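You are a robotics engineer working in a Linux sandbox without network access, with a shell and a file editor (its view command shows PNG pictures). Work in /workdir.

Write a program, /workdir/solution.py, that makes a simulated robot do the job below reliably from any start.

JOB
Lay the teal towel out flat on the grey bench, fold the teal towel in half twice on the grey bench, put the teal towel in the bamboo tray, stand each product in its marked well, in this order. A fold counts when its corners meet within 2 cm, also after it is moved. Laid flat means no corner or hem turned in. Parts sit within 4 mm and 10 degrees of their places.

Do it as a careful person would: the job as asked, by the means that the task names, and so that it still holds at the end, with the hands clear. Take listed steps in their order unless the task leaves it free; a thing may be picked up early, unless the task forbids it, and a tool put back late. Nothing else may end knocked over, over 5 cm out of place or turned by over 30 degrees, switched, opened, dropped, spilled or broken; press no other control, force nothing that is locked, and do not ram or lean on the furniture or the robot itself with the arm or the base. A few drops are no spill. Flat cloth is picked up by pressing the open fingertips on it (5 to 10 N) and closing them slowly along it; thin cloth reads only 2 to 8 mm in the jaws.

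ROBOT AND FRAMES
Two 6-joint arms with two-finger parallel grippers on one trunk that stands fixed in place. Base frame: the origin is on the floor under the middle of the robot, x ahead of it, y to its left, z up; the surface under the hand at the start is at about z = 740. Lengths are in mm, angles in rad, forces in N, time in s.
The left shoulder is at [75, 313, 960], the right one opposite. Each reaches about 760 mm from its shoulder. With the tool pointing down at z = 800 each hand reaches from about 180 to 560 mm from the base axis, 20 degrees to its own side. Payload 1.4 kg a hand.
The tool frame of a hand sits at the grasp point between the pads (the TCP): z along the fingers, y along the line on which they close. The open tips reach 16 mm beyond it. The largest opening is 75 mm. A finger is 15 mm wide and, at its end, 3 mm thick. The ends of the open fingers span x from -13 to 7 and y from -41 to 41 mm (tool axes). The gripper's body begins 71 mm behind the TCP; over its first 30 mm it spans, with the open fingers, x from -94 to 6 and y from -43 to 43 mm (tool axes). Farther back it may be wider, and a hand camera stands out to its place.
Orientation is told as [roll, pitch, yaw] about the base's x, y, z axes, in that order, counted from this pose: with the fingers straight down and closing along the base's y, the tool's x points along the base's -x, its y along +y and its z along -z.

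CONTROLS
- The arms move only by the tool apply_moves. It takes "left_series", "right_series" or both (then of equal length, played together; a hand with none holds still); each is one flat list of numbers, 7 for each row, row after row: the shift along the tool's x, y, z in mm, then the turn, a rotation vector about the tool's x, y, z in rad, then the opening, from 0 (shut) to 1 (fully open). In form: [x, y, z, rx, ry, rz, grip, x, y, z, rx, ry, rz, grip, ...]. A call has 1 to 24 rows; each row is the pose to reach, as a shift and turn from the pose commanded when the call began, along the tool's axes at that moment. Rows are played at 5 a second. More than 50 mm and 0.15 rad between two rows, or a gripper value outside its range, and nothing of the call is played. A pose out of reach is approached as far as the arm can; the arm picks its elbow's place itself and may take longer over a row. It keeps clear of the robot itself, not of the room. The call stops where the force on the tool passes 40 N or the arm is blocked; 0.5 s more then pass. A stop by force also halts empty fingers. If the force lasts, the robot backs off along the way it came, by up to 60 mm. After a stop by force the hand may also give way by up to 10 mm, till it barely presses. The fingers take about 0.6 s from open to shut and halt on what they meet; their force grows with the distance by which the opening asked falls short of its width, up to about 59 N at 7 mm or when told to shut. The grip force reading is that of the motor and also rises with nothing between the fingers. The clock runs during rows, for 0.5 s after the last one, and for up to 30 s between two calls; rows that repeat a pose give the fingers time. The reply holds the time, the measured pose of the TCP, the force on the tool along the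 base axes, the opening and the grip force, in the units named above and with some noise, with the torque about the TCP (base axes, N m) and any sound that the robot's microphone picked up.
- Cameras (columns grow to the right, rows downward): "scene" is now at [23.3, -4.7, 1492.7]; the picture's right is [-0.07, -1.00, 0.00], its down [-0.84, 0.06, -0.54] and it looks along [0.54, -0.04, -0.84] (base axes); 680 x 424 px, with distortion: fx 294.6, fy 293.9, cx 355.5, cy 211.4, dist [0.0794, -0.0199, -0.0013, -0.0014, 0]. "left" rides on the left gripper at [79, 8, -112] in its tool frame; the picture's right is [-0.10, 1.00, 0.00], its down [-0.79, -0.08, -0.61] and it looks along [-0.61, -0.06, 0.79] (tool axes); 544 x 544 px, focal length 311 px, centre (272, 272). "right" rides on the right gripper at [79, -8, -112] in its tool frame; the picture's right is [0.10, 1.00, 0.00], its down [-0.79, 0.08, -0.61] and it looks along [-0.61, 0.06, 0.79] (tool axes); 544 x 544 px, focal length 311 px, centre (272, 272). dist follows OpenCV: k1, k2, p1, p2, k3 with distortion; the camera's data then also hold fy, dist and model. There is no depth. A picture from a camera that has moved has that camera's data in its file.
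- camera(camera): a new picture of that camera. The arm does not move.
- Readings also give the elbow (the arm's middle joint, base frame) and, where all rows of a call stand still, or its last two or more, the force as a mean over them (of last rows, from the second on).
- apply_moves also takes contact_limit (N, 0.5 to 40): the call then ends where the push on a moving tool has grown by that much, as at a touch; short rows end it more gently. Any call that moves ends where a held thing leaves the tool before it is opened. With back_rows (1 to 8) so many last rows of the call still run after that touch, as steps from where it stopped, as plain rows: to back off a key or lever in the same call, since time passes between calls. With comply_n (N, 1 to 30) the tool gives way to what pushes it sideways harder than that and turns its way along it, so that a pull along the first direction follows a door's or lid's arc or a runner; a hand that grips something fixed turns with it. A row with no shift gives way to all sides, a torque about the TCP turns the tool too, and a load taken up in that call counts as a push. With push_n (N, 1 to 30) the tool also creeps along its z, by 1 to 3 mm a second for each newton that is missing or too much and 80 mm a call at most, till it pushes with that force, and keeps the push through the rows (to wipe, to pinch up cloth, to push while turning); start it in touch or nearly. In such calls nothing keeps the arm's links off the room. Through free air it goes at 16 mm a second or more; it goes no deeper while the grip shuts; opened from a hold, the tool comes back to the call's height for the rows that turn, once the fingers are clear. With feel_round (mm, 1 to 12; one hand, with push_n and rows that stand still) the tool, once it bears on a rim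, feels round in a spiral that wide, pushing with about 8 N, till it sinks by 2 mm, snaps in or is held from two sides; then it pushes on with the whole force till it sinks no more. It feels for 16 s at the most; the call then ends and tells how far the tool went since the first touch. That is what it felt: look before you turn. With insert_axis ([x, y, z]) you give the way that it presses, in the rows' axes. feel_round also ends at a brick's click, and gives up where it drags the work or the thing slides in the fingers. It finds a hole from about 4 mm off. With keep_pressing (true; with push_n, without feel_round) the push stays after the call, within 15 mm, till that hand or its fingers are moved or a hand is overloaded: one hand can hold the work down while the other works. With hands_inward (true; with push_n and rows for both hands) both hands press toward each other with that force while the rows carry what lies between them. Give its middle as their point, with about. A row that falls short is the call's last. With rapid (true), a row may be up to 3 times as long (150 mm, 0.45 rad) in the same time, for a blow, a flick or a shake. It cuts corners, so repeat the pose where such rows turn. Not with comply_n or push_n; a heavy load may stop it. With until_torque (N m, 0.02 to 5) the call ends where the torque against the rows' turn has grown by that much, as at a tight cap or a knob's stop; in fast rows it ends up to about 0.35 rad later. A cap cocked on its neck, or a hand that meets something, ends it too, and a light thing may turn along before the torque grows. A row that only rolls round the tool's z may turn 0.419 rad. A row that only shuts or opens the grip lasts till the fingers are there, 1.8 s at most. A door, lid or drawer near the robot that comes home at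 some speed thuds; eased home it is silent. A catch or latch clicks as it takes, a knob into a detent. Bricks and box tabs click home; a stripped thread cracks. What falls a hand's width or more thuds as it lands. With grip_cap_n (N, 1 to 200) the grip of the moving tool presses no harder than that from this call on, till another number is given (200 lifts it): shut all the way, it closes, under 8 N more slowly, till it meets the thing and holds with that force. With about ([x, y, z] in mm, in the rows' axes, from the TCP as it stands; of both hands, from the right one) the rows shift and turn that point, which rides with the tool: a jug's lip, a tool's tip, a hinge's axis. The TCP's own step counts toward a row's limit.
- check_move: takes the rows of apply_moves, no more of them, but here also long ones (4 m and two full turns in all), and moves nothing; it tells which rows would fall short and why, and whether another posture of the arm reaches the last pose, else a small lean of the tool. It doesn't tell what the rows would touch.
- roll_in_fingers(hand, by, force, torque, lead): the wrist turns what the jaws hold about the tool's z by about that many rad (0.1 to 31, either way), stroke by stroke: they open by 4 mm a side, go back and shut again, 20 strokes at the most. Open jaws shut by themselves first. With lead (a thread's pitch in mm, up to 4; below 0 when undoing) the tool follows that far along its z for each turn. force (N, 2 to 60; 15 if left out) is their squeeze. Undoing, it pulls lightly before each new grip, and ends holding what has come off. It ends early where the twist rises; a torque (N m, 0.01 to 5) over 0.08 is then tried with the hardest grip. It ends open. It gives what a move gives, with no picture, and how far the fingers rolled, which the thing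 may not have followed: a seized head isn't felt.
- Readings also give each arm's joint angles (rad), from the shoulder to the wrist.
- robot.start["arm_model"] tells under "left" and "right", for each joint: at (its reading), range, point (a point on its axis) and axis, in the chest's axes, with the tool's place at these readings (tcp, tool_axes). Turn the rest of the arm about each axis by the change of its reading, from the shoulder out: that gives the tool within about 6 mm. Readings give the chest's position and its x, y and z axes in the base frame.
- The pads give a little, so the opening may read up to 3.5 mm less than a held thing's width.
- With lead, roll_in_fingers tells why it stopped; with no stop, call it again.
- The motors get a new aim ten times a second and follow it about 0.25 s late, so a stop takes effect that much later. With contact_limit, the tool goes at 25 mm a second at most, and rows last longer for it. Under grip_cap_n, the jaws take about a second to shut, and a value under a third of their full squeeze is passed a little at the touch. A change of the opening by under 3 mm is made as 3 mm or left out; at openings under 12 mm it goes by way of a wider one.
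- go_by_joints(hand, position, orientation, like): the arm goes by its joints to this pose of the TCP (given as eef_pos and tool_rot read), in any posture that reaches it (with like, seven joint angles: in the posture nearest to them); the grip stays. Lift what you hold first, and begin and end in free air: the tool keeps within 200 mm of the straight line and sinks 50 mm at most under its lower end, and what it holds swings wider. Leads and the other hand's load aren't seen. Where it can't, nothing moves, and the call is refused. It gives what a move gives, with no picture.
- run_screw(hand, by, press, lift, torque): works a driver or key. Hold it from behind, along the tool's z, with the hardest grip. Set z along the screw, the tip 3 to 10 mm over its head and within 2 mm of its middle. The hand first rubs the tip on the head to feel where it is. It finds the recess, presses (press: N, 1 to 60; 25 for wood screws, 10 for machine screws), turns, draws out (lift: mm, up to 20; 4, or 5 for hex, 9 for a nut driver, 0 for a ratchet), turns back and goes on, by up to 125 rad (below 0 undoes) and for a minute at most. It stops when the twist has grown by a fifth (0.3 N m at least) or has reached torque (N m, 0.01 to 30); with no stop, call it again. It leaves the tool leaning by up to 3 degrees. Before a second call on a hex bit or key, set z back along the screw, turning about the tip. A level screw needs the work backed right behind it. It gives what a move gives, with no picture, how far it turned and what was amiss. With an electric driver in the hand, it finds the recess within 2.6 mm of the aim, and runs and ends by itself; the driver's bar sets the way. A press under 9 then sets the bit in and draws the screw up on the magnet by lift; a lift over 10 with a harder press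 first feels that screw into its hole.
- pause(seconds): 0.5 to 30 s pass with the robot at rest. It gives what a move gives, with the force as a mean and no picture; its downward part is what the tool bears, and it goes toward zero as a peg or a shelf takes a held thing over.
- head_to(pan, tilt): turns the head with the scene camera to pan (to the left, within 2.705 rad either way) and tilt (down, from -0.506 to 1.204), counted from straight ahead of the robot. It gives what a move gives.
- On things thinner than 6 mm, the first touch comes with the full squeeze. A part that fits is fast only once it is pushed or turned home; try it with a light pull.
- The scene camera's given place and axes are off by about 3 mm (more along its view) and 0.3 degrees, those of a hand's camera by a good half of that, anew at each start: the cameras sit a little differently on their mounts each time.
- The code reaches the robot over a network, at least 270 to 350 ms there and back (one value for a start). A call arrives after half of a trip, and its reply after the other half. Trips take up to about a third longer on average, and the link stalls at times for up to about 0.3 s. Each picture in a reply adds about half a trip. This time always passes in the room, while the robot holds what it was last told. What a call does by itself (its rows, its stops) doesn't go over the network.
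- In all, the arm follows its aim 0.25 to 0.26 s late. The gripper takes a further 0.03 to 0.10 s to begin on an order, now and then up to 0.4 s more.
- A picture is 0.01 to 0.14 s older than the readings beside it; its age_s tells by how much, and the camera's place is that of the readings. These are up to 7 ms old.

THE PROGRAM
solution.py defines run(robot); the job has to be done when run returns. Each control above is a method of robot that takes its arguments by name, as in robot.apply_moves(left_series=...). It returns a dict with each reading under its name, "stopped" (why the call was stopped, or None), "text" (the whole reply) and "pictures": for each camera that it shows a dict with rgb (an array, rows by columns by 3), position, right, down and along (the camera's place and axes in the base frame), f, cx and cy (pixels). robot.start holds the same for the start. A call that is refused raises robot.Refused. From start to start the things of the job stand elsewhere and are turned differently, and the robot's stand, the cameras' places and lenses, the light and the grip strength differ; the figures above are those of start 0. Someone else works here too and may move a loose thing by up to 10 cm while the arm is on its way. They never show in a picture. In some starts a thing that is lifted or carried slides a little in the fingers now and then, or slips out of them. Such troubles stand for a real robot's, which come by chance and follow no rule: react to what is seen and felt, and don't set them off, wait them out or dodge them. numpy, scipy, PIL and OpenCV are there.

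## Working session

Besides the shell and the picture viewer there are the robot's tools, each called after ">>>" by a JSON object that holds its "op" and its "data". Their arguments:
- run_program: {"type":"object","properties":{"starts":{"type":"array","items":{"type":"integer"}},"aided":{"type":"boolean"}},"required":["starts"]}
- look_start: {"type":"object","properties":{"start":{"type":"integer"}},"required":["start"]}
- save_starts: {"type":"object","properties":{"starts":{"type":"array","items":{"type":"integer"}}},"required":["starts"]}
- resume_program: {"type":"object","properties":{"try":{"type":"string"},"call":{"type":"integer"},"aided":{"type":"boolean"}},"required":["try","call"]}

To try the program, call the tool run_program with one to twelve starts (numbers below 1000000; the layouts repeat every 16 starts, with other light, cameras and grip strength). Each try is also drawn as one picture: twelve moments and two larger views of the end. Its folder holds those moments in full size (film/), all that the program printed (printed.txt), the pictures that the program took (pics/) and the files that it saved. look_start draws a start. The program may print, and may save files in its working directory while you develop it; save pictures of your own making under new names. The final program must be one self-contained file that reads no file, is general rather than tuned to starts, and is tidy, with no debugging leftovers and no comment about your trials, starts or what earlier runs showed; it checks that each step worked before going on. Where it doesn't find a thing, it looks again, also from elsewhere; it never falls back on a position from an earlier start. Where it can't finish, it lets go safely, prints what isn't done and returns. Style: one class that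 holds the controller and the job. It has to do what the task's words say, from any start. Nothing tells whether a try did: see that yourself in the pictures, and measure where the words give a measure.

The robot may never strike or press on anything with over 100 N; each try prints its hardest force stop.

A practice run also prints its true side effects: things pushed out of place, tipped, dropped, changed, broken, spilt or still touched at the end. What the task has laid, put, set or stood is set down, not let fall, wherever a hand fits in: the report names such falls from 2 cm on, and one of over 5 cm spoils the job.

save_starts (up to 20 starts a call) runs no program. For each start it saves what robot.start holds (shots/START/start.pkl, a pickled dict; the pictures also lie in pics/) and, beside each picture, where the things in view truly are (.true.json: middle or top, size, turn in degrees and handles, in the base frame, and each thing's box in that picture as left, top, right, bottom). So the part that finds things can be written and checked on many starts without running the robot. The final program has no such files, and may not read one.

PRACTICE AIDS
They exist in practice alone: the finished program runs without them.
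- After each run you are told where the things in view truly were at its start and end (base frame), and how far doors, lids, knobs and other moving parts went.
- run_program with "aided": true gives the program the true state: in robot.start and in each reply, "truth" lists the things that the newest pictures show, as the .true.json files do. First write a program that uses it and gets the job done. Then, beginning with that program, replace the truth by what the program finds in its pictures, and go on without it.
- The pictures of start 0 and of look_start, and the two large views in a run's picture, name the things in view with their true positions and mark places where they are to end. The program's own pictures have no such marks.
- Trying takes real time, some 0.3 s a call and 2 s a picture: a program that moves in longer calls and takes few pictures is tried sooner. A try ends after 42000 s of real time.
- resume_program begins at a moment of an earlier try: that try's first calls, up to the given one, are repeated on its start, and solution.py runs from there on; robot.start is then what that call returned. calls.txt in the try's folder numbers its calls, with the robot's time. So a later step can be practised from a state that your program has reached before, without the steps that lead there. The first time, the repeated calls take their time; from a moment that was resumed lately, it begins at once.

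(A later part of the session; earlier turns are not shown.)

View /workdir/tmp/a.png

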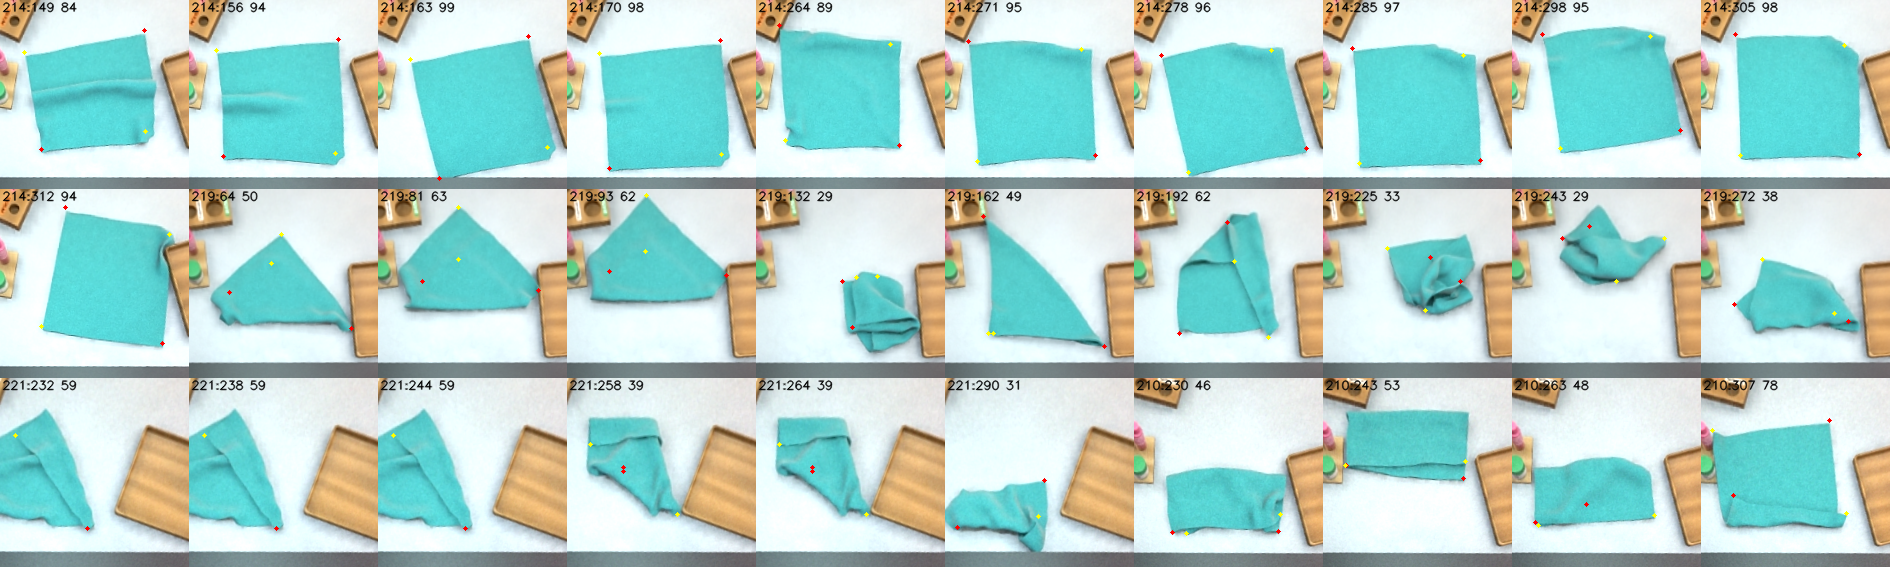

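```bash
cd /workdir && cat src/a_head.py && cat src/e_cloth.py
```

```text
"""Lay the towel flat, fold it twice, put it in the tray and stand the products in the caddy.

Lengths are in mm and angles in degrees, unless a name or comment says otherwise. A pose is a pair
(position, rotation matrix) in the base frame. The job thinks in true poses: the arms' joint offsets
are measured with the cameras first, and every command and reading is corrected for them.
"""
from contextlib import suppress
from functools import cache
from itertools import permutations, product

import cv2
import numpy as np
from scipy.ndimage import gaussian_filter1d, minimum_filter1d
from scipy.spatial.transform import Rotation

HANDS = ("left", "right")
SIDE = {"left": 1, "right": -1}
UP = np.array([0.0, 0.0, 1.0])
TOOL_DOWN = np.diag([-1.0, 1.0, -1.0])
TIP = 16.0          # the fingertips reach this far beyond the TCP
OPEN = 75.0
BENCH = 740.0
CLOTH = 745.0       # the top of one layer of towel
SAFE = 912.0        # from this height a hand and what it holds pass over the tallest product
DECK = (155, 865)   # the robot's own deck ends at this x and this z
NEAREST = 243.0     # the least x at which the fingers can pinch
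TOWEL = 315.0
TRAY_FLOOR = 745.0
CADDY_TOP = 760.0
WELL_FLOOR = 747.0
WOOD = np.array([0.80, 0.56, 0.31])  # colours are relative to the bench's grey

# Balls (x, y, z, radius) in the tool frame that cover the camera, the wrist and the gripper's body.
BALLS = np.array([[92, 0, -115, 20], [-44, 0, -166, 42], [-44, 0, -110, 42],
                  [-5, 28, -80, 18], [-5, -28, -80, 18], [-85, 28, -80, 18], [-85, -28, -80, 18]])

# By the number of layers: where a corner is pinched (along and across), the opening, the fingers' roll, how much
# that grows as they close, their least tilt, and the least gap that shows all the layers to be in the jaws.
PINCHES = {1: (19, 16, 42, 5, 0, -30, 0), 2: (17, 21, 56, 10, 20, 35, 3.6), 4: (6, 76, 48, 18, 20, 0, 5.3)}
# By the number of layers and the hand: how far short of the near corner the hand lets go, how far inwards, and how
# far the arm is to yield as it presses the flap down. The first fold is laid a little askew, as the outer layer
# loses that much on its longer way round the second.
FOLDS = {1: {"right": (32, -11, -5), "left": (36, 8, -5)}, 2: {"right": (27, 2, 4), "left": (25, -16, 8)}}
NEAT = 19.5         # corners that look no farther apart than this meet within 2 cm
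ATTEMPTS = 14
PATIENCE = 3300     # s; after this time a towel that is folded less neatly goes into the tray as it is

SPINS = range(-180, 180, 20)  # the grasps that are considered for a product
TILTS = (0, 10, 20, 30, 35, 40, 45, 50, 55, 60)
ANY_TILTS = range(-130, 131, 10)
TIGHT = -10         # the least clearance of a grasp that is tried
NUDGES = ((0, 0), (-1.2, 0), (1.5, 0), (0, 0), (-3, 0), (3, 0), (0, 1.5), (0, -1.5))  # ahead and aside, try by try
GRIP = 30           # N
# The hand camera's views of things near the left arm and far from it: distance, yaw, tilt and roll.
NEAR_VIEWS = [(260, 70, 20, 0), (260, 0, 20, 0), (260, -70, 20, 0)]
FAR_VIEWS = [(280, -60, 20, 30), (340, 0, 35, 0), (280, 60, 20, -30)]

# Each product's radius and height, the radius of its cap and the cap's colour.
SHAPES = {
    "cleanser": (16, 88, 11.2, (1.15, 1.10, 1.05)),
    "toner": (14, 80, 9.8, (1.15, 0.60, 0.80)),
    "serum": (12, 66, 8.4, (1.00, 0.48, 0.16)),
    "mask": (21, 42, 20.7, (0.42, 0.90, 0.58)),
    "cream": (18, 40, 17.7, (0.60, 0.38, 0.80)),
    "eye gel": (9.5, 56, 6.6, (0.33, 0.53, 0.85)),
}

# Each product's well in the caddy's frame (x, y, radius) and the colour of the well's label.
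WELLS = {
    "cleanser": (-64, 38.3, 17.2, (1.12, 1.06, 1.00)),
    "toner": (0, 38.3, 15.2, (0.95, 0.42, 0.52)),
    "serum": (64, 38.3, 13.2, (0.95, 0.40, 0.12)),
    "mask": (-64, -23.9, 22.2, (0.35, 0.75, 0.45)),
    "cream": (0, -23.9, 19.2, (0.60, 0.37, 0.72)),
    "eye gel": (64, -23.9, 10.7, (0.30, 0.45, 0.75)),
}


# ------------------------------------------------------------------ geometry

def heading(angle):
    return np.array([np.cos(np.radians(angle)), np.sin(np.radians(angle)), 0.0])


def bearing(v):
    return np.degrees(np.arctan2(v[1], v[0]))


def unit(v):
    return v / np.maximum(np.linalg.norm(v, axis=-1, keepdims=True), 1e-9)


def at_height(p, z):
    return np.array([p[0], p[1], z], float)


def turn(vector):
    return Rotation.from_rotvec(vector).as_matrix()


def rotvec(R):
    return Rotation.from_matrix(R).as_rotvec()


def halfway(R, S):
    return turn(rotvec(S @ R.T) / 2) @ R


def swing(a, b):
    """The least rotation that takes the direction a to b."""
    return turn(unit(np.cross(a, b)) * np.arccos(np.clip(unit(a) @ unit(b), -1, 1)))


def wrapped(angle):
    return (angle + 180) % 360 - 180


def squared(angle):
    """The angle from the nearest of the base's axes."""
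    return (angle + 45) % 90 - 45


def overall(clearances):
    """The least clearance along the last axis; where several are tight, their shortfalls add up."""
    return np.maximum(clearances.min(-1), 4) - (4 - clearances).clip(0).sum(-1)


def facing(yaw=0.0, tilt=0.0, roll=0.0):
    """A tool orientation. With a positive tilt the fingers point towards yaw, away from the camera."""
    return Rotation.from_euler("ZYX", [yaw, -tilt, roll], degrees=True).as_matrix() @ TOOL_DOWN


def leaning(R, towards, angle):
    """R with the fingers swung by angle towards a bearing."""
    return turn(np.radians(angle) * heading(towards - 90)) @ R


def by_tips(p, R):
    """The pose that puts the middle of the fingertips at p."""
    return np.asarray(p, float) - TIP * R[:, 2], R


def in_base(tool, held):
    """A product's pose in the base frame, from the tool's pose and its own in the tool's frame."""
    p, R = tool
    return np.r_[p + R @ held[:3], R @ held[3:]]


def in_tool(tool, pose):
    p, R = tool
    return np.r_[(pose[:3] - p) @ R, pose[3:] @ R]


def arm_base(hand):
    return np.array([60.0, 300.0 * SIDE[hand], 960.0])


def arm_joints(hand, p, R):
    """A point on each joint's axis, the axes, the share of each of the arm's ten errors (six offsets and
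    four gains) in each joint's angle, and the angle that is left to the nearest joint limit."""
    base = arm_base(hand)
    wrist = p - 166.5 * R[:, 2] - 44.3 * R[:, 0]
    out = heading(bearing(wrist - base))
    across = np.cross(UP, out)
    pitch = np.arctan2(R[:, 2] @ out, R[2, 2]) % (2 * np.pi)
    link = out * np.sin(pitch) + UP * np.cos(pitch)
    shoulder, knuckle = base + 20 * out, wrist - 73.8 * link
    span = knuckle - shoulder
    bend = np.arccos(np.clip((span @ span - 264 ** 2 - 252.2 ** 2) / (2 * 264 * 252.2), -1, 1))
    lift = np.arctan2(span @ out, span[2]) - np.arctan2(252.2 * np.sin(bend), 264 + 252.2 * np.cos(bend))
    elbow = shoulder + 264 * (out * np.sin(lift) + UP * np.cos(lift))
    normal = np.cross(across, link)
    roll = np.arctan2(R[:, 0] @ np.cross(R[:, 2], normal), R[:, 0] @ normal)
    spare = min(1.536 - abs(pitch - lift - bend - 0.24), 2.06 - abs(roll), 2.8 - bend,
                (510 - np.linalg.norm(span)) / 150)
    gains = np.eye(6, 4) * [np.arctan2(out[1], out[0]), lift - 0.6, bend - 1.5, pitch - lift - bend - 0.8]
    return (np.array([base, shoulder, elbow, knuckle, wrist, wrist]),
            np.array([UP, across, across, across, -normal, R[:, 2]]), np.c_[np.eye(6), gains], np.degrees(spare))


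def wrist_balls(hand, p, R):
    """Balls (x, y, z, radius) that cover the hand, the wrist and its motors."""
    pivots, axes, _, _ = arm_joints(hand, p, R)
    return np.r_[np.c_[BALLS[:, :3] @ R.T + p, BALLS[:, 3]],
                 [[*(pivots[4] + 72 * axes[4]), 40], [*pivots[3], 45], [*(0.7 * pivots[3] + 0.3 * pivots[2]), 40]]]


def hand_balls(opening):
    """Balls (x, y, z, radius) in the tool frame that cover the hand closely; the fingers' ends come first."""
    fingers = [(x, side * (opening / 2 + y), z, 2) for z, thick, back in
               ((15, 2, -7), (0, 6, -22), (-16, 11, -40), (-32, 17, -59), (-50, 25, -80), (-70, 25, -80))
               for side in (-1, 1) for x in (5, back / 2, back) for y in (1, thick)]
    body = [(x, y, z, 12) for x in (-6, -44, -82) for y in (-31, -10, 10, 31) for z in (-83, -105)]
    return np.r_[fingers, body, [(x, 0, -108, 12) for x in (15, 35, 55)], BALLS[:3]]


def project(view, points):
    """Pixels of points; points behind the camera land far outside the picture."""
    x, y, z = np.moveaxis((np.asarray(points, float) - view["eye"]) @ view["axes"], -1, 0)
    x, y = (np.where(z > 10, v / np.maximum(z, 10), 9).clip(-2, 2) for v in (x, y))
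    k1, k2, p1, p2 = view["dist"][:4]
    r = x * x + y * y
    s = 1 + k1 * r + k2 * r * np.minimum(r, 2.5)
    return np.stack([x * s + 2 * p1 * x * y + p2 * (r + 2 * x * x),
                     y * s + 2 * p2 * x * y + p1 * (r + 2 * y * y)], -1) * view["focal"] + view["centre"]


def locate(view, pixels, z):
    """The points at height z that show at these pixels."""
    aim = (np.asarray(pixels, float) - view["centre"]) / view["focal"]
    ray = aim.copy()
    for _ in range(8):
        points = view["eye"] + 100 * np.concatenate([ray, np.ones_like(ray[..., :1])], -1) @ view["axes"].T
        ray += aim - (project(view, points) - view["centre"]) / view["focal"]
    rays = points - view["eye"]
    return view["eye"] + rays * ((z - view["eye"][2]) / np.minimum(rays[..., 2], -1e-6))[..., None]


def sample(image, pixels, outside=0):
    """Image values at an array of pixels with two leading dimensions."""
    return cv2.remap(image, pixels.astype("f4"), None, cv2.INTER_LINEAR, borderValue=(outside,) * 3)


def relative(pose, points):
    """Points of the base frame in a thing's own frame."""
    return placed((0, 0, -pose[2]), points - at_height(pose, 0))


def ground(x0, x1, y0, y1, z, step):
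    """A level grid of points: its columns run along x and its rows along y."""
    x, y = np.meshgrid(np.arange(x0, x1, step), np.arange(y0, y1, step))
    return np.dstack([x, y, np.full(x.shape, z)]).astype(float)


def placed(pose, points):
    """Points of a thing's own frame in the base frame; its pose is (x, y, yaw)."""
    return np.asarray(points, float) @ turn(np.radians(pose[2]) * UP).T + at_height(pose, 0)


# ------------------------------------------------------------------ edge models
# An edge model is a list of (candidates, normal, contrast, coarse). Of the candidate points the one that lies
# outermost in a picture makes the edge; contrast weighs the colour step that is met going along the normal.

def box_edges(half, profile, contrast, spacing, margin, coarse=True, centre=(0, 0), sides=(0, 90, 180, 270)):
    edges = []
    for angle in sides:
        normal, along = heading(angle), heading(angle + 90)
        reach, length = abs(normal[:2] @ half), abs(along[:2] @ half) - margin
        for t in np.linspace(-length, length, max(3, int(2 * length / spacing))):
            points = [at_height(centre, z) + (reach + out) * normal + t * along for out, z in profile]
            edges.append(((points * 3)[:3], normal, contrast, coarse))
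    return edges


def caddy_edges():
    edges = box_edges((100, 65), [(0, BENCH), (0, CADDY_TOP)], (-0.6, 0, 1), 8, 6)
    for x, y, radius, colour in WELLS.values():
        for normal in map(heading, range(0, 360, 12)):
            edges.append(([(x, y, CADDY_TOP) + radius * normal] * 3, normal, (1, 0.7, 0.3), False))
        edges += box_edges((25.2, 5.8), [(0, CADDY_TOP)], unit(WOOD - colour), 6, 3, False, (x, label_row(y)))
    return edges


def label_row(well_y):
    return 13.8 if well_y > 0 else -54.9


def product_model(name):
    """A product as seen from the side, with x across, y towards the camera and z along its axis from its middle:
    points on its edges, the edges' directions, the end face that each needs in view, and points in its cap."""
    radius, height, cap, _ = SHAPES[name]
    top = height / 2
    edges = [((side * (radius if z < top - 21 else cap), 0, z), UP, 0)
             for side in (-1, 1) for z in np.r_[np.linspace(5 - top, top - 24, 5), top - 13, top - 5]]
    for angle in range(15, 360, 30):
        edges.append((cap * heading(angle) + top * UP, heading(angle + 90), angle > 180))
    for angle in range(30, 360, 60):
        edges.append(((radius - 0.7) * heading(angle) - top * UP, heading(angle + 90), -(angle > 180)))
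    inside = [(x * cap, y * cap, top + z) for x, y, z in ((0, 0.3, -2), (-0.6, 0, -4), (0.6, 0, -4), (0, 1, -8))]
    return *(np.array(column, float) for column in zip(*edges)), np.array(inside)


def product_outline(name, pose, eye):
    """Points on a product's exact outline as seen from the eye, the outline's normals there, and each point's
    part: 0 for the sides, 1 for the foot and 2 for the cap's end."""
    radius, height, cap, _ = SHAPES[name]
    axis = unit(pose[3:])
    across = unit(np.cross(eye - pose[:3], axis))
    towards = np.cross(axis, across)
    z = np.r_[3:height - 24:2, height - 11:height - 1:2][:, None]
    r = np.where(z < height - 24, radius, cap)
    sine = (r / ((eye - pose[:3]) @ towards)).clip(0, 1)
    normals = [sine * towards + side * np.sqrt(1 - sine ** 2) * across for side in (-1, 1)]
    points = [pose[:3] + (z - height / 2) * axis + r * normal for normal in normals]
    angles = np.radians(np.arange(4, 360, 8))[:, None]
    out = np.cos(angles) * across + np.sin(angles) * towards
    for end, r, rounding in ((-axis, radius, 2.0), (axis, cap, 0.8)):
        rim = pose[:3] + (height / 2 - rounding) * end + (r - rounding) * out
        outermost = ((eye - rim) * out).sum(1) * ((eye - rim) @ end) < 0
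        normal = unit(np.cross(np.cross(axis, out), eye - rim))
        normal *= np.sign((normal * (out + end)).sum(1, keepdims=True))
        points.append((rim + rounding * normal)[outermost])
        normals.append(normal[outermost])
    return np.concatenate(points), np.concatenate(normals), np.repeat([0, 0, 1, 2], list(map(len, points)))


def underside(name, poses):
    """The height of a product's lowest point."""
    x, y, z = unit(poses[..., 3:]).T
    return poses[..., 2] - SHAPES[name][1] / 2 * abs(z) - SHAPES[name][0] * np.hypot(x, y)


def righted(pose):
    """A product's pose, made upright if it nearly is."""
    return np.r_[pose[:3], UP] if pose[5] > 0.99 else pose


def chroma(rgb):
    log = np.log(np.asarray(rgb, "f4") + 0.06)
    return log - log.mean(-1, keepdims=True)


EDGES = {name: [np.array(column) for column in zip(*edges)] for name, edges in {
    "bench": box_edges((425, 596), [(0, BENCH)], (-0.3, -0.3, -0.3), 12, 15),
    "tray": box_edges((120, 120), [(0, BENCH), (0, BENCH + 20), (-2, BENCH + 22)], (-0.6, 0, 1), 8, 16),
    "caddy": caddy_edges(),
}.items()}
FURNITURE = list(EDGES)
SMOOTHING = {hand: leaning(leaning(facing(-60 * side), -90 * side, 10), 0, -8) for hand, side in SIDE.items()}

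    # -------------------------------------------------------------- handling the towel

    def wooden(self, view):
        """Points on the wooden things near the robot: the tray, and the board that the goods stand on."""
< truncated lines 336-572 >
..."""
        turned = not far and abs(wrapped(bearing(inwards) - bearing(end - arm_base(hand)))) > 85
        grip, twist = ((end, inwards, along), 45) if turned else ((end, along, inwards), -45)
        for by in range(0, 71, 10):
            point = np.maximum(end + 22 * along + (by + 22) * inwards, (NEAREST, -np.inf, 0))
            poses = (self.eased(hand, point, facing(bearing(grip[2]), tilt)) for tilt in (0, -25))
            if self.free_spot(point) and any(self.room(hand, *pose) > 2 for pose in poses):
                return grip, twist, by * inwards
        return None

    def redrape(self, right, left):
        """Take a hem by its two ends, and hang the towel out by it. Tells whether the hem could be taken."""
        along = np.cross(unit(left - right), UP)
        for far in [False, True] if abs(along[0]) < 0.3 else [along[0] < 0]:
            ends = dict(zip(HANDS, (right, left) if far else (left, right)))
            ways = [self.hem_grip(hand, end, along, unit(left + right - 2 * end), far) for hand, end in ends.items()]
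            if all(ways):
                break
        else:
            return False
        grips, twists, shifts = (dict(zip(HANDS, column)) for column in zip(*ways))
        if self.take_edge(grips, 1, shifts) is None:
            self.let_go()
            return False
        self.robot.p('DRAPE', bearing(along), twists, [np.linalg.norm(s) for s in shifts.values()], far)
        if not self.hang_out(twists, TOWEL - 46 - sum(map(np.linalg.norm, shifts.values())), far):
            self.give_up()
        return True

    def smooth(self, quad):
        """Draw the two near corners towards the robot and apart, with the shut fingers pressing on them."""
        spots = {hand: (corner + 28 * unit(quad.mean(0) - corner), SMOOTHING[hand])
                 for hand, corner in (("right", quad[0]), ("left", quad[3]))}
        if self.travel({hand: by_tips(p + 50 * UP, R) for hand, (p, R) in spots.items()}, opening=0):
            self.press(spots, 0, 12)
            self.move({hand: [by_tips((232, self.lane + 141 * SIDE[hand], CLOTH - 13), SMOOTHING[hand])]
                       for hand in HANDS}, step=10)
            self.rise(HANDS, 60)

    def stroke(self, hand, way, R, pin):
        """Stroke the cloth along a way with one hand, while the other holds it down at a (point, rotation)."""
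        other = HANDS[hand == "left"]
        poses = self.station({other: (pin[0] + 40 * UP, pin[1]), hand: (way[0] + 30 * UP, R)})
        if self.travel(poses, opening=24):
            self.press({other: (pin[0], self.eased(other, *pin)[1])}, 24, 22)
            self.carry([{hand: (p, R)} for p in way], step=8)
            self.rise(HANDS, 50)

    def stroke_corner(self, quad, index):
        """Stroke the near or the far hem out towards one of its corners, and over it."""
        hand, other = HANDS if index > 1 else HANDS[::-1]
        corner, end = quad[index], quad[3 - index]
        along, inward = unit(end - corner), unit(quad[index ^ 1] - corner)
        way = [np.maximum(at_height(corner + back * along + 10 * inward, CLOTH + z), (232, -np.inf, 0))
               for back, z in ((68, 12), (60, -7), (-8, -7), (-14, 15))]
        self.stroke(hand, way, SMOOTHING[hand], (end + 35 * along + 25 * inward, SMOOTHING[other]))

    def towel_middle(self, view):
        """The point deepest inside the towel's outline where it can be pinched."""
        outline = self.towel_outline(view)[0]
        spots = ((outline[::40] + outline[::40, None]) / 2).reshape(-1, 3)
        return max(spots, key=lambda spot: cv2.pointPolygonTest(outline[:, :2].astype("f4"), tuple(spot[:2]), True)
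                   - 99 * (not self.free_spot(spot)))

    def flatness(self, view):
        """Whether the towel lies open in the lane, with whole sides and sharp corners, and its worst corner."""
        quad, sides, area = self.towel_quad(view)
        corners = self.towel_corners(view)
        marks = np.minimum([max((merit - 8 for point, _, merit in corners if np.linalg.norm(point - end) < 15),
                                default=-20) for end in quad], sides[[3, 1, 1, 3]] - 296)
        in_lane = (abs(quad[[0, 3], :2] - [(220, self.lane - 157), (220, self.lane + 157)]) < 35).all()
        return area > 0.955 and sides.min() > 296 and marks.min() > 0 and in_lane, marks.argmin()

    def lay_flat(self):
        """Get the towel to lie flat in the lane. Gives its corners."""
        touches = lifts = misses = 0
        for _ in range(50):
            view = self.overlook()
            quad, sides, area = self.towel_quad(view)
            self.robot.p('FLAT', round(area, 3), sides.round(), quad[[0, 3], :2].round().tolist())
            flat, worst = self.flatness(view)
            if flat:
                return quad
            touches += 1
            if area > 0.8 and touches == 1 or area > 0.96 and touches == 3:
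                self.smooth(quad)
                continue
            if area > 0.94 and touches == 2:
                self.robot.p('BRUSH', worst)
                self.stroke_corner(quad, worst)
                continue
            touches = 0
            if lifts < 10 * (area - 0.4) and any(self.redrape(*hem) for hem in self.free_hems(view)):
                lifts += 1
            else:
                corners = self.pinchable(view)
                corners.sort(key=lambda corner: abs(wrapped(corner[1] - 10)) / (12 + 9 * self.trails) - corner[2])
                corners = corners[:3] + [(self.towel_middle(view), 30, 0)]
                misses = 0 if self.spread(corners[misses % len(corners)]) else misses + 1
                lifts = 0
        raise Unfinished("the towel won't lie flat")

    def peel(self, along, across):
        """Raise the crease of a stack. The right hand leans back as it goes, so that the layers don't slide."""
        tips, R = self.tips("right"), facing(bearing(across))
        self.carry([{"right": (tips + ahead * along + lift * UP, leaning(R, bearing(along), lean))}
                    for ahead, lift, lean in ((3, 8, 25), (8, 22, -12))], step=12)

    def take_edge(self, grips, layers, shifts=None):
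        """Pinch and raise corners that lie in so many layers; a grip is (corner, along, across), two directions into
        the cloth, and the fingers close along the first. With shifts of the places to pinch, the towel needn't lie
        flat. Gives each hand's way across and its tilt, or None."""
        back, across_by, opening, roll, more_roll, least_tilt, least_gap = PINCHES[layers]
        holding = {}

        def sweep(hand, p, R):
            along = grips[hand][1]
            tips = p + TIP * R[:, 2] + opening / 2 * along
            return along, next((angle for angle in range(more_roll, 0, -2)
                                if self.room(hand, *by_tips(tips, leaning(R, bearing(along), angle))) > 1), 0)

        def spot(hand, height):
            corner, along, across = grips[hand]
            point = at_height(corner + back * along + across_by * across, BENCH + 4.5 * layers)
            point += shifts[hand] if shifts else 0
            point[0] = max(point[0], NEAREST)
            turns = [leaning(facing(bearing(across), tilt), bearing(along), roll)
                     for tilt in sorted(range(least_tilt, 41, 5), key=abs)]
            return point + height * UP, max(turns, key=lambda R: min(self.room(hand, *by_tips(point, R)), 3))

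        if not self.travel(self.station({hand: spot(hand, 60) for hand in grips}), opening=OPEN):
            return None
        for _ in range(3):
            empty = [hand for hand in grips if hand not in holding]
            for hand in empty:
                corner, along, across = grips[hand]
                view = self.look(hand)
                if shifts:
                    corner = next((p for p, _, _ in self.towel_corners(view) if np.linalg.norm(p - corner) < 25), corner)
                elif (corner := self.towel_end(view, corner, -along, across, 4.5 * layers)) is None:
                    return None
                grips[hand] = corner, along, across
            poses = self.station({hand: spot(hand, 0) for hand in grips})
            poses = {hand: poses[hand] for hand in empty}
            self.pinch({hand: (p + TIP * R[:, 2], R) for hand, (p, R) in poses.items()}, opening,
                       14 + 4 * (layers == 4), {hand: sweep(hand, *pose) for hand, pose in poses.items()})
            taken = {hand: ((self.tips(hand) - grips[hand][0]) @ grips[hand][2],
                            np.degrees(np.arcsin(poses[hand][1][:, 2] @ grips[hand][2]))) for hand in empty}
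            if layers == 4:
                self.peel(*grips["right"][1:])
            else:
                self.rise(empty, 28)
            holding.update({hand: taken[hand] for hand in empty if self.holds(hand) and self.gap(hand) > least_gap})
            if len(holding) == len(grips):
                return holding
            empty = [hand for hand in empty if hand not in holding]
            for hand in filter(self.holds, empty):  # too few layers: lay them back
                self.move({hand: [(poses[hand][0] + 4 * UP, poses[hand][1])]}, step=10)
                self.set_opening([hand], opening)
                self.rise([hand], 28)
            self.shift(empty, 30 * UP, opening=OPEN)
            back, opening, roll = back + 2, min(OPEN, opening + 6), roll + 3
        return None

    def fold(self, quad, layers):
        """Fold the far edge onto the near one."""
        along = unit(quad[0] + quad[3] - quad[1] - quad[2])
        across = {hand: SIDE[hand] * np.cross(UP, along) for hand in HANDS}
        holding = self.take_edge({"right": (quad[1], along, across["right"]),
                                  "left": (quad[2], along, across["left"])}, layers)
        if holding is None:
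            return self.let_go()
        if layers == 2: self.robot.p('FOLDGAP')
        x, y, _ = quad[[0, 3]].mean(0)  # the rising hands draw the towel off the robot and to the middle of the lane
        drawn = np.array([max(0, 280 - x), np.clip(self.lane + 8 - y, -18, 18) * (layers == 1), 0])
        ends = {"right": quad[0] + drawn, "left": quad[3] + drawn}
        span = np.linalg.norm(self.tips("left") - self.tips("right"))

        def station(before, height, trail):
            tips = {hand: at_height(ends[hand] - (short + before) * along + (holding[hand][0] + inwards) * across[hand],
                                    BENCH + 7 * layers + height) for hand, (short, inwards, _) in FOLDS[layers].items()}
            strain = max(0, np.linalg.norm(tips["left"] - tips["right"]) - span - 4)
            return {hand: (tips[hand] + strain / 2 * across[hand],
                           leaning(facing(bearing(across[hand]), holding[hand][1]), bearing(-along), trail))
                    for hand in HANDS}

        # The way down is steep, so that the flap doesn't drag the towel along, and ends with the hem lying flat.
        for way in ([(200, 80, 0), (178, 152, 0), (135, 122, 0), (95, 94, 0), (60, 70, 0)], [(25, 40, 20)],
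                    [(11, 22, 35), (0, 9 if layers == 1 else 4, 40)]):
            if not self.drape([station(*place) for place in way], step=12):
                self.carry([station(25, 40, 20), station(0, 12, 30)], step=12)
                break
            seen = {hand: self.towel_end(self.look(hand), ends[hand], along, across[hand], 4.5 * layers)
                    for hand in HANDS}
            moved = {hand: corner - ends[hand] for hand, corner in seen.items() if corner is not None}
            for hand in HANDS:
                ends[hand] = ends[hand] + moved.get(hand, sum(moved.values()))
                if hand in moved: self.robot.p('W', hand, ends[hand], None, (self.tips(hand) - ends[hand]).round(), np.round(holding[hand]))
        lack = {hand: FOLDS[layers][hand][2] - (self.pose(hand)[0] - self.aim(hand)[0])[2] for hand in HANDS}
        if max(lack.values()) > 2:
            self.move({hand: [self.aim(hand, -np.clip(1.2 * lack[hand], 0, 10) * UP)] for hand in HANDS}, step=4)
        aside = {hand: self.aim(hand)[1][:, 1] * np.sign(self.aim(hand)[1][2, 1]) for hand in HANDS}
        self.play({hand: [(*self.aim(hand, (gap - 5) / 2 * aside[hand]), gap) for gap in (12, 20, 28, 36, 44, 44)]
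                   for hand in HANDS})
        self.carry([station(-4, 27, 34), station(-18, 42, 26), station(-18, 90, 10)], step=10)

    def slide(self, middle, goal, angle, via=None):
        """Press the open fingers on the middle of the folded towel, turn it by an angle and slide it to a goal; it
        may do the first of the turn at another point. The hand goes a little farther, as the arm and the cloth give."""
        stops = [middle, goal] if via is None else [middle, via, via, goal]
        stops[-1] = goal + unit(goal - stops[-2]) * min(12, np.linalg.norm(goal - stops[-2]))
        angle += np.clip(angle / 2, -13, 13)
        R = facing(35 - angle / 2)
        if self.travel(self.station({"right": (middle + 45 * UP, R)}), opening=OPEN):
            self.press({"right": (middle, R)}, OPEN, 9)
            z = self.aim("right")[0][2] - TIP
            self.carry([{"right": (at_height(stop, z), turn(np.radians(share * angle) * UP) @ R)}
                        for stop, share in zip(stops[1:], (1,) if via is None else (0, 0.55, 1))], step=12)
            self.rise(["right"], 60)

    def stroke_stack(self, quad):
        """Hold the stack down where its creases meet and stroke its top layer out towards the loose corners."""
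        out, side = unit(quad[3] - quad[2]), unit(quad[3] - quad[0])
        middle = at_height(quad.mean(0), BENCH + 20)
        way = [at_height(middle + ahead * out + aside * side, BENCH + z)
               for ahead, aside, z in ((0, 36, 30), (5, 38, 13), (76, 56, 13), (100, 62, 30))]
        self.stroke("left", way, leaning(facing(-30), bearing(-2 * out - side), 25),
                    (middle - 44 * (out + side), leaning(facing(45), bearing(out + side), 20)))

    def put_in_tray(self, quad):
        """Take the stack by the middle of its second crease, which faces the tray, and draw it over the rim."""
        along, across = unit(quad[3] - quad[0]), unit(quad[1] - quad[0])
        holding = self.take_edge({"right": (quad[0], along, across)}, 4)
        if holding:
            tray = self.things["tray"]
            yaw = squared(tray[2])
            middle = at_height(tray, 0) + (holding["right"][0] - TOWEL / 4) * heading(yaw)
            way = [(at_height(self.tips("right"), 790), leaning(facing(bearing(across)), bearing(along), -12))]
            way += [(middle + back * heading(yaw + 90) + z * UP, leaning(facing(yaw), yaw + 90, lean))
                    for back, z, lean in ((110, 820, -12), (-35, 805, -12), (-55, 775, -12), (-51, 767, 20))]
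            self.drape([{"right": spot} for spot in way], step=12)
        self.let_go(["right"], 55)
```

```bash
cd /workdir && cat src/h_job.py && cat src/d_towel.py
```

```text
    # -------------------------------------------------------------- the job

    def folded(self, view, layers):
        """The towel's corners, if its outline is that of a towel that lies in so many layers; else None."""
        quad, sides, area = self.towel_quad(view, layers)
        self.robot.tw(layers, quad, sides, area)
        wanted, slack = ((152, 152, 305, 305), 50) if layers == 2 else ((153,) * 4, 42)
        return quad if 0.88 < area * layers < 1.16 and abs(np.sort(sides) - wanted).max() < slack else None

    def corner_gap(self, quad, index, layers, floor=BENCH):
        """Look straight down on a corner of the folded towel, and tell how far apart its layers' corners lie."""
        quad = quad * (1, 1, 0) + (floor + 5 + 3 * layers) * UP
        out = bearing(quad[index] - arm_base("right"))
        poses = [self.viewpoint("right", quad[index], 180, yaw - out, -10) for yaw in (0, -45, 90, 45, -90)]
        self.travel({"right": max(poses, key=lambda pose: min(self.room("right", *pose), 6))}, opening=OPEN)
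        spread = self.corner_spread(self.look("right"), quad, index)
        # A flap that overhangs hides the lowest corner, but it makes the stack longer.
        hidden = 2 * np.linalg.norm(quad[index] - quad[index - 1]) - spread - (TOWEL - 23) if layers == 4 else 0
        self.robot.gap(index, quad[0, 2], spread * (1 - 0.04 * layers), hidden)
        return max(spread * (1 - 0.04 * layers), hidden)  # the layers' thickness makes them look farther apart

    def fold_twice(self, quad, limit):
        """Fold the flat towel, turn the strip so that it points ahead, and fold it again, while all goes well."""
        self.fold(quad, 1)
        view = self.overlook()
        strip, wooden = self.folded(view, 2), self.wooden(view)
        if strip is None:
            return
        if self.corner_gap(strip, 3, 2) > limit + 10 or self.corner_gap(strip, 0, 2) > limit + 2:
            return self.unfold(strip, 2)
        goal = np.array([354, self.lane - 55, strip[0, 2]])
        pivot = max((goal + (5, y, 0) for y in range(68, 35, -4)),  # where the strip has room to turn
                    key=lambda point: np.linalg.norm(wooden - point, axis=1).min(initial=188))
        for tries in range(5):
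            ahead = strip[1] + strip[2] - strip[0] - strip[3]
            crosswise = np.linalg.norm(ahead) < 1.5 * TOWEL
            angle = -bearing(ahead) - 90 * crosswise
            if abs(angle) > 8 + 3 * tries or np.linalg.norm(strip.mean(0) - goal) > 20 + 3 * tries:
                self.slide(strip.mean(0) + UP, goal, angle, pivot if crosswise else None)
            else:
                self.fold(strip, 2)
            strip = self.folded(self.overlook(), 2)
            if strip is None:
                return

    def tidy(self, limit):
        """Stroke the twice folded towel if its loose corners need it, and open it again if they don't meet then.
        Tells whether they do."""
        for enough in (15, np.inf):
            stack = self.folded(self.overlook(), 4)
            if stack is None:
                return False
            gap = self.corner_gap(stack, 3, 4)
            if not enough < gap < 45:
                break
            self.stroke_stack(stack)
        if gap > limit:
            self.unfold(stack, 4)
        return gap <= limit

    def stow(self, limit):
        """Turn the stack's second crease to the tray, and put the stack in. Gives how far apart its corners lie
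        there, infinitely far if it didn't get there. If that is over the limit, the towel is spread out again."""
        loose = 135  # the bearing of the loose corners from the stack's middle
        slides = 0
        for _ in range(7):
            stack = self.folded(self.survey(["tray"]), 4)
            if stack is None:
                break
            stack = np.roll(stack, 2 - (stack @ heading(loose)).argmax(), 0)
            middle, (x, y, yaw) = at_height(stack.mean(0), BENCH + 17), self.things["tray"]
            if abs(relative(self.things["tray"], stack)[:, :2]).max() < 122:
                gap = self.corner_gap(stack, 2, 4, TRAY_FLOOR)
                if gap > limit:
                    self.spread((at_height(stack[2], TRAY_FLOOR + 20), bearing(stack[0] - stack[2]), 10), stacked=True)
                return gap
            if abs(middle[1] - self.lane) > 130:
                break
            beside = x - (self.lane - y) * np.tan(np.radians(squared(yaw)))
            goal = np.array([np.clip(beside, 330, 430), self.lane, middle[2]])
            loose = 45 + 0.7 * squared(yaw)
            angle = wrapped(loose - 45 - bearing(stack[1] + stack[2] - stack[0] - stack[3]))
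            if abs(angle) > 10 + 3 * slides or np.linalg.norm(middle - goal) > 25 + 6 * slides:
                slides += 1
                self.slide(middle, goal, angle)
            else:
                self.put_in_tray(stack)
        return np.inf

    def do_towel(self):
        """Lay the towel flat, fold it twice and put it in the tray; where that goes wrong, open it and begin anew.
        Tells whether its corners meet."""
        for attempt in range(ATTEMPTS):
            limit = NEAT if attempt < ATTEMPTS - 2 and self.reading["clock"] < PATIENCE else 2 * NEAT
            self.lane = self.find_lane(self.survey(["tray"]))
            self.fold_twice(self.lay_flat(), limit)
            gap = self.stow(limit) if self.tidy(limit) else np.inf
            if gap <= limit:
                return gap <= NEAT
            self.robot.again()
        raise Unfinished("the towel isn't folded and in the tray")

    def stop_safely(self):
        """Set down what the hands hold, and take them away."""
        if self.taken_at is not None:
            self.set_down(self.taken_at)
        self.lay_down([{hand: (at_height(self.tips(hand), CLOTH + 10), self.aim(hand)[1])
                        for hand in HANDS if self.holds(hand)}])

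    def run(self):
        left_to_do = ["fold the towel and put it in the tray", "stand the products in their wells"]
        try:
            self.calibrate()
            neat = self.do_towel()
            left_to_do[:1] = [] if neat else ["make the towel's corners meet within 2 cm"]
            self.stand_products()
            left_to_do.pop()
            self.park()
        except (Unfinished, self.robot.Refused) as trouble:
            print("Stopped:", trouble)
            with suppress(self.robot.Refused):
                self.stop_safely()
        print("Not done: " + "; ".join(left_to_do) if left_to_do else "Done.")
    # -------------------------------------------------------------- seeing the towel

    def towel_outline(self, view, z=CLOTH - 1, folded=False):
        """The towel's outline at height z, anticlockwise in steps of 1 mm, and which of it is in plain view."""
        light = cv2.GaussianBlur(view["rgb"], (0, 0), 0.7) ** 2
        grid = ground(160, 900, -680, 520, z, 1.0)
        pixels = project(view, grid)
        red, green, blue = np.moveaxis(sample(light, pixels), -1, 0)
        clear = sample(view["clear"], pixels) > 0.99
        teal, sheen = ((green > ratio * red + 0.01) & (blue > 0.53 * green) & (blue < 1.4 * green) & clear
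                       for ratio in (1.75, 1.2 if folded else 1.75))
        teal = cv2.morphologyEx(teal.astype("u1"), cv2.MORPH_OPEN, np.ones((3, 3)))
        teal = cv2.morphologyEx(teal, cv2.MORPH_CLOSE, np.ones((41, 41))) & sheen  # cloth seen aslant looks pale
        outlines = cv2.findContours(teal, cv2.RETR_EXTERNAL, cv2.CHAIN_APPROX_NONE)[0]
        if not outlines or max(map(cv2.contourArea, outlines)) < 400:
            return None, None
        cells = max(outlines, key=cv2.contourArea)[::-1, 0]
        plain = cv2.erode(clear.astype("u1"), np.ones((7, 7)))[cells[:, 1], cells[:, 0]]
        points = gaussian_filter1d(grid[cells[:, 1], cells[:, 0]], 1.5, axis=0, mode="wrap")
        run = np.r_[0, np.linalg.norm(np.diff(points, axis=0), axis=1).cumsum()]
        steps = np.arange(0, run[-1])
        return np.array([np.interp(steps, run, column) for column in points.T]).T, np.interp(steps, run, plain) > 0.5

    def towel_corners(self, view, z=CLOTH - 1, folded=False):
        """The outline's corners as (point, inward bearing, merit), the most like a free corner of the towel first."""
        outline, plain = self.towel_outline(view, z, folded)
        if outline is None:
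            return []
        ahead, behind = (unit(np.roll(outline, n, 0) - outline) for n in (-18, 18))
        bend = np.degrees(np.arctan2(np.cross(ahead, behind)[:, 2], (ahead * behind).sum(1))) % 360
        corners = []
        for i in np.flatnonzero((bend == minimum_filter1d(bend, 25, mode="wrap")) & (bend < 140)):
            sides, lengths = [], []
            for way in (1, -1):
                index = (i + way * np.arange(5, 70)) % len(outline)
                seen = outline[index[:np.r_[plain[index], False].argmin()]]
                if len(seen) >= 10:
                    middle = seen[:20].mean(0)
                    along = np.linalg.svd(seen[:20] - middle)[2][0]
                    along *= np.sign(along @ (middle - outline[i]))
                    sides.append((middle, along))
                    lengths.append(np.r_[abs(np.cross(along, seen - middle)[:, 2]) < 3, False].argmin())
            if len(sides) == 2:
                (a, u), (b, v) = sides
                angle = (bearing(v) - bearing(u)) % 360
                point = a + u * np.cross(b - a, v)[2] / np.cross(u, v)[2] if 30 < angle < 150 else outline[i]
                blunt = np.linalg.norm(outline - point, axis=1).min()
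                merit = min(lengths) / 2 - 0.7 * max(0, abs(angle - 90) - 8) - 5 * max(0, blunt - 3)
                corners.append((point if blunt < 8 else outline[i], bearing(u) + angle / 2, merit))
        return sorted(corners, key=lambda corner: -corner[2])

    def towel_quad(self, view, layers=1):
        """The outline's four outermost points (near right, far right, far left, near left), the lengths of the
        sides that start at them, and the outline's share of the open towel's area."""
        outline, _ = self.towel_outline(view, BENCH + 4 * min(layers, 3))
        if outline is None:
            raise Unfinished("the towel isn't to be seen")
        angle = squared(cv2.minAreaRect(outline[:, :2].astype("f4"))[2])
        quad = np.array([outline[(outline @ heading(angle + a)).argmax()] for a in (-135, -45, 45, 135)])
        sides = np.linalg.norm(quad - np.roll(quad, -1, 0), axis=1)
        return quad, sides, cv2.contourArea(outline[:, :2].astype("f4")) / TOWEL ** 2

    def towel_end(self, view, near, outward, across, height):
        """Where the towel's side, seen from beside it, ends in the outward direction; None if not near the point.
        The end is measured in a plane that faces the camera, so that its height matters little."""
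        outline, plain = self.towel_outline(view, BENCH + 2, True)
        if outline is None:
            return None
        axes, origin = np.array([outward, across, UP]), at_height(near, BENCH)
        points, eye = (outline - origin) @ axes.T, axes @ (view["eye"] - origin)
        end = 0
        for window in (70, 32):
            side = points[abs(points[:, 0] - end + window) < window / 2, 1].min(initial=99)
            sight = np.array([0, side - eye[1], height - eye[2]])
            profile = eye + (points - eye) * ((sight @ sight) / ((points - eye) @ sight))[:, None]
            reach = np.where(np.hypot(profile[:, 1] - side, profile[:, 2] - height) < 16, profile[:, 0], -999)
            end = reach.max()
        return near + end * outward + side * across if np.hypot(end, side) < 60 and plain[reach.argmax()] else None

    def corner_spread(self, view, quad, index):
        """How far apart the layers' corners look at one corner of the folded towel, from a view straight down on it:
        the widest distance among the outline's corners there and the corner of the top layer."""
        grid = ground(-100, 35, -100, 35, 0, 0.5)
        points = quad[index] + grid[..., :2] @ unit(quad[index] - quad[[index - 1, index - 3]])
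        log = cv2.GaussianBlur(np.log(sample(view["rgb"], project(view, points)) + 0.03), (0, 0), 1.3)
        red, green, blue = np.moveaxis(log, -1, 0)
        teal = (green - red > 0.12) & (green - blue < 0.4) & (green - blue > -0.25)
        teal = cv2.morphologyEx(teal.astype("u1"), cv2.MORPH_OPEN, np.ones((3, 3)))
        if not teal[60:130, 60:130].any():
            return np.inf
        gx, gy = (cv2.Sobel(green - cv2.GaussianBlur(green, (0, 0), 3), -1, i, 1 - i) for i in (1, 0))
        lines = np.linalg.norm(cv2.GaussianBlur(np.dstack([gx * gx - gy * gy, 2 * gx * gy]), (0, 0), 2), axis=2)
        plain = cv2.distanceTransform(teal & (lines < 9 * np.median(lines[teal > 0])), cv2.DIST_L2, 5) > 8.5
        faces, pieces = (cv2.connectedComponents(mask.astype("u1"))[1] for mask in (plain, teal))
        top, whole = (grid[labels == np.bincount(labels[60:130, 60:130].ravel(), minlength=2)[1:].argmax() + 1]
                      for labels in (faces, pieces))
        if not len(top):
            return np.inf
        ends = np.array([whole[(whole @ heading(angle)).argmax()] for angle in range(-5, 96, 5)])
        sharp = (np.linalg.norm(ends[2:] - ends[:-2], axis=1) < 4) & (ends[1:-1].min(1) > -50)
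        corners = np.r_[ends[1:-1][sharp], [top[(top @ heading(45)).argmax()] + (5.5, 3.5, 0)]]
        return np.linalg.norm(corners[:, None] - corners, axis=2).max()
```

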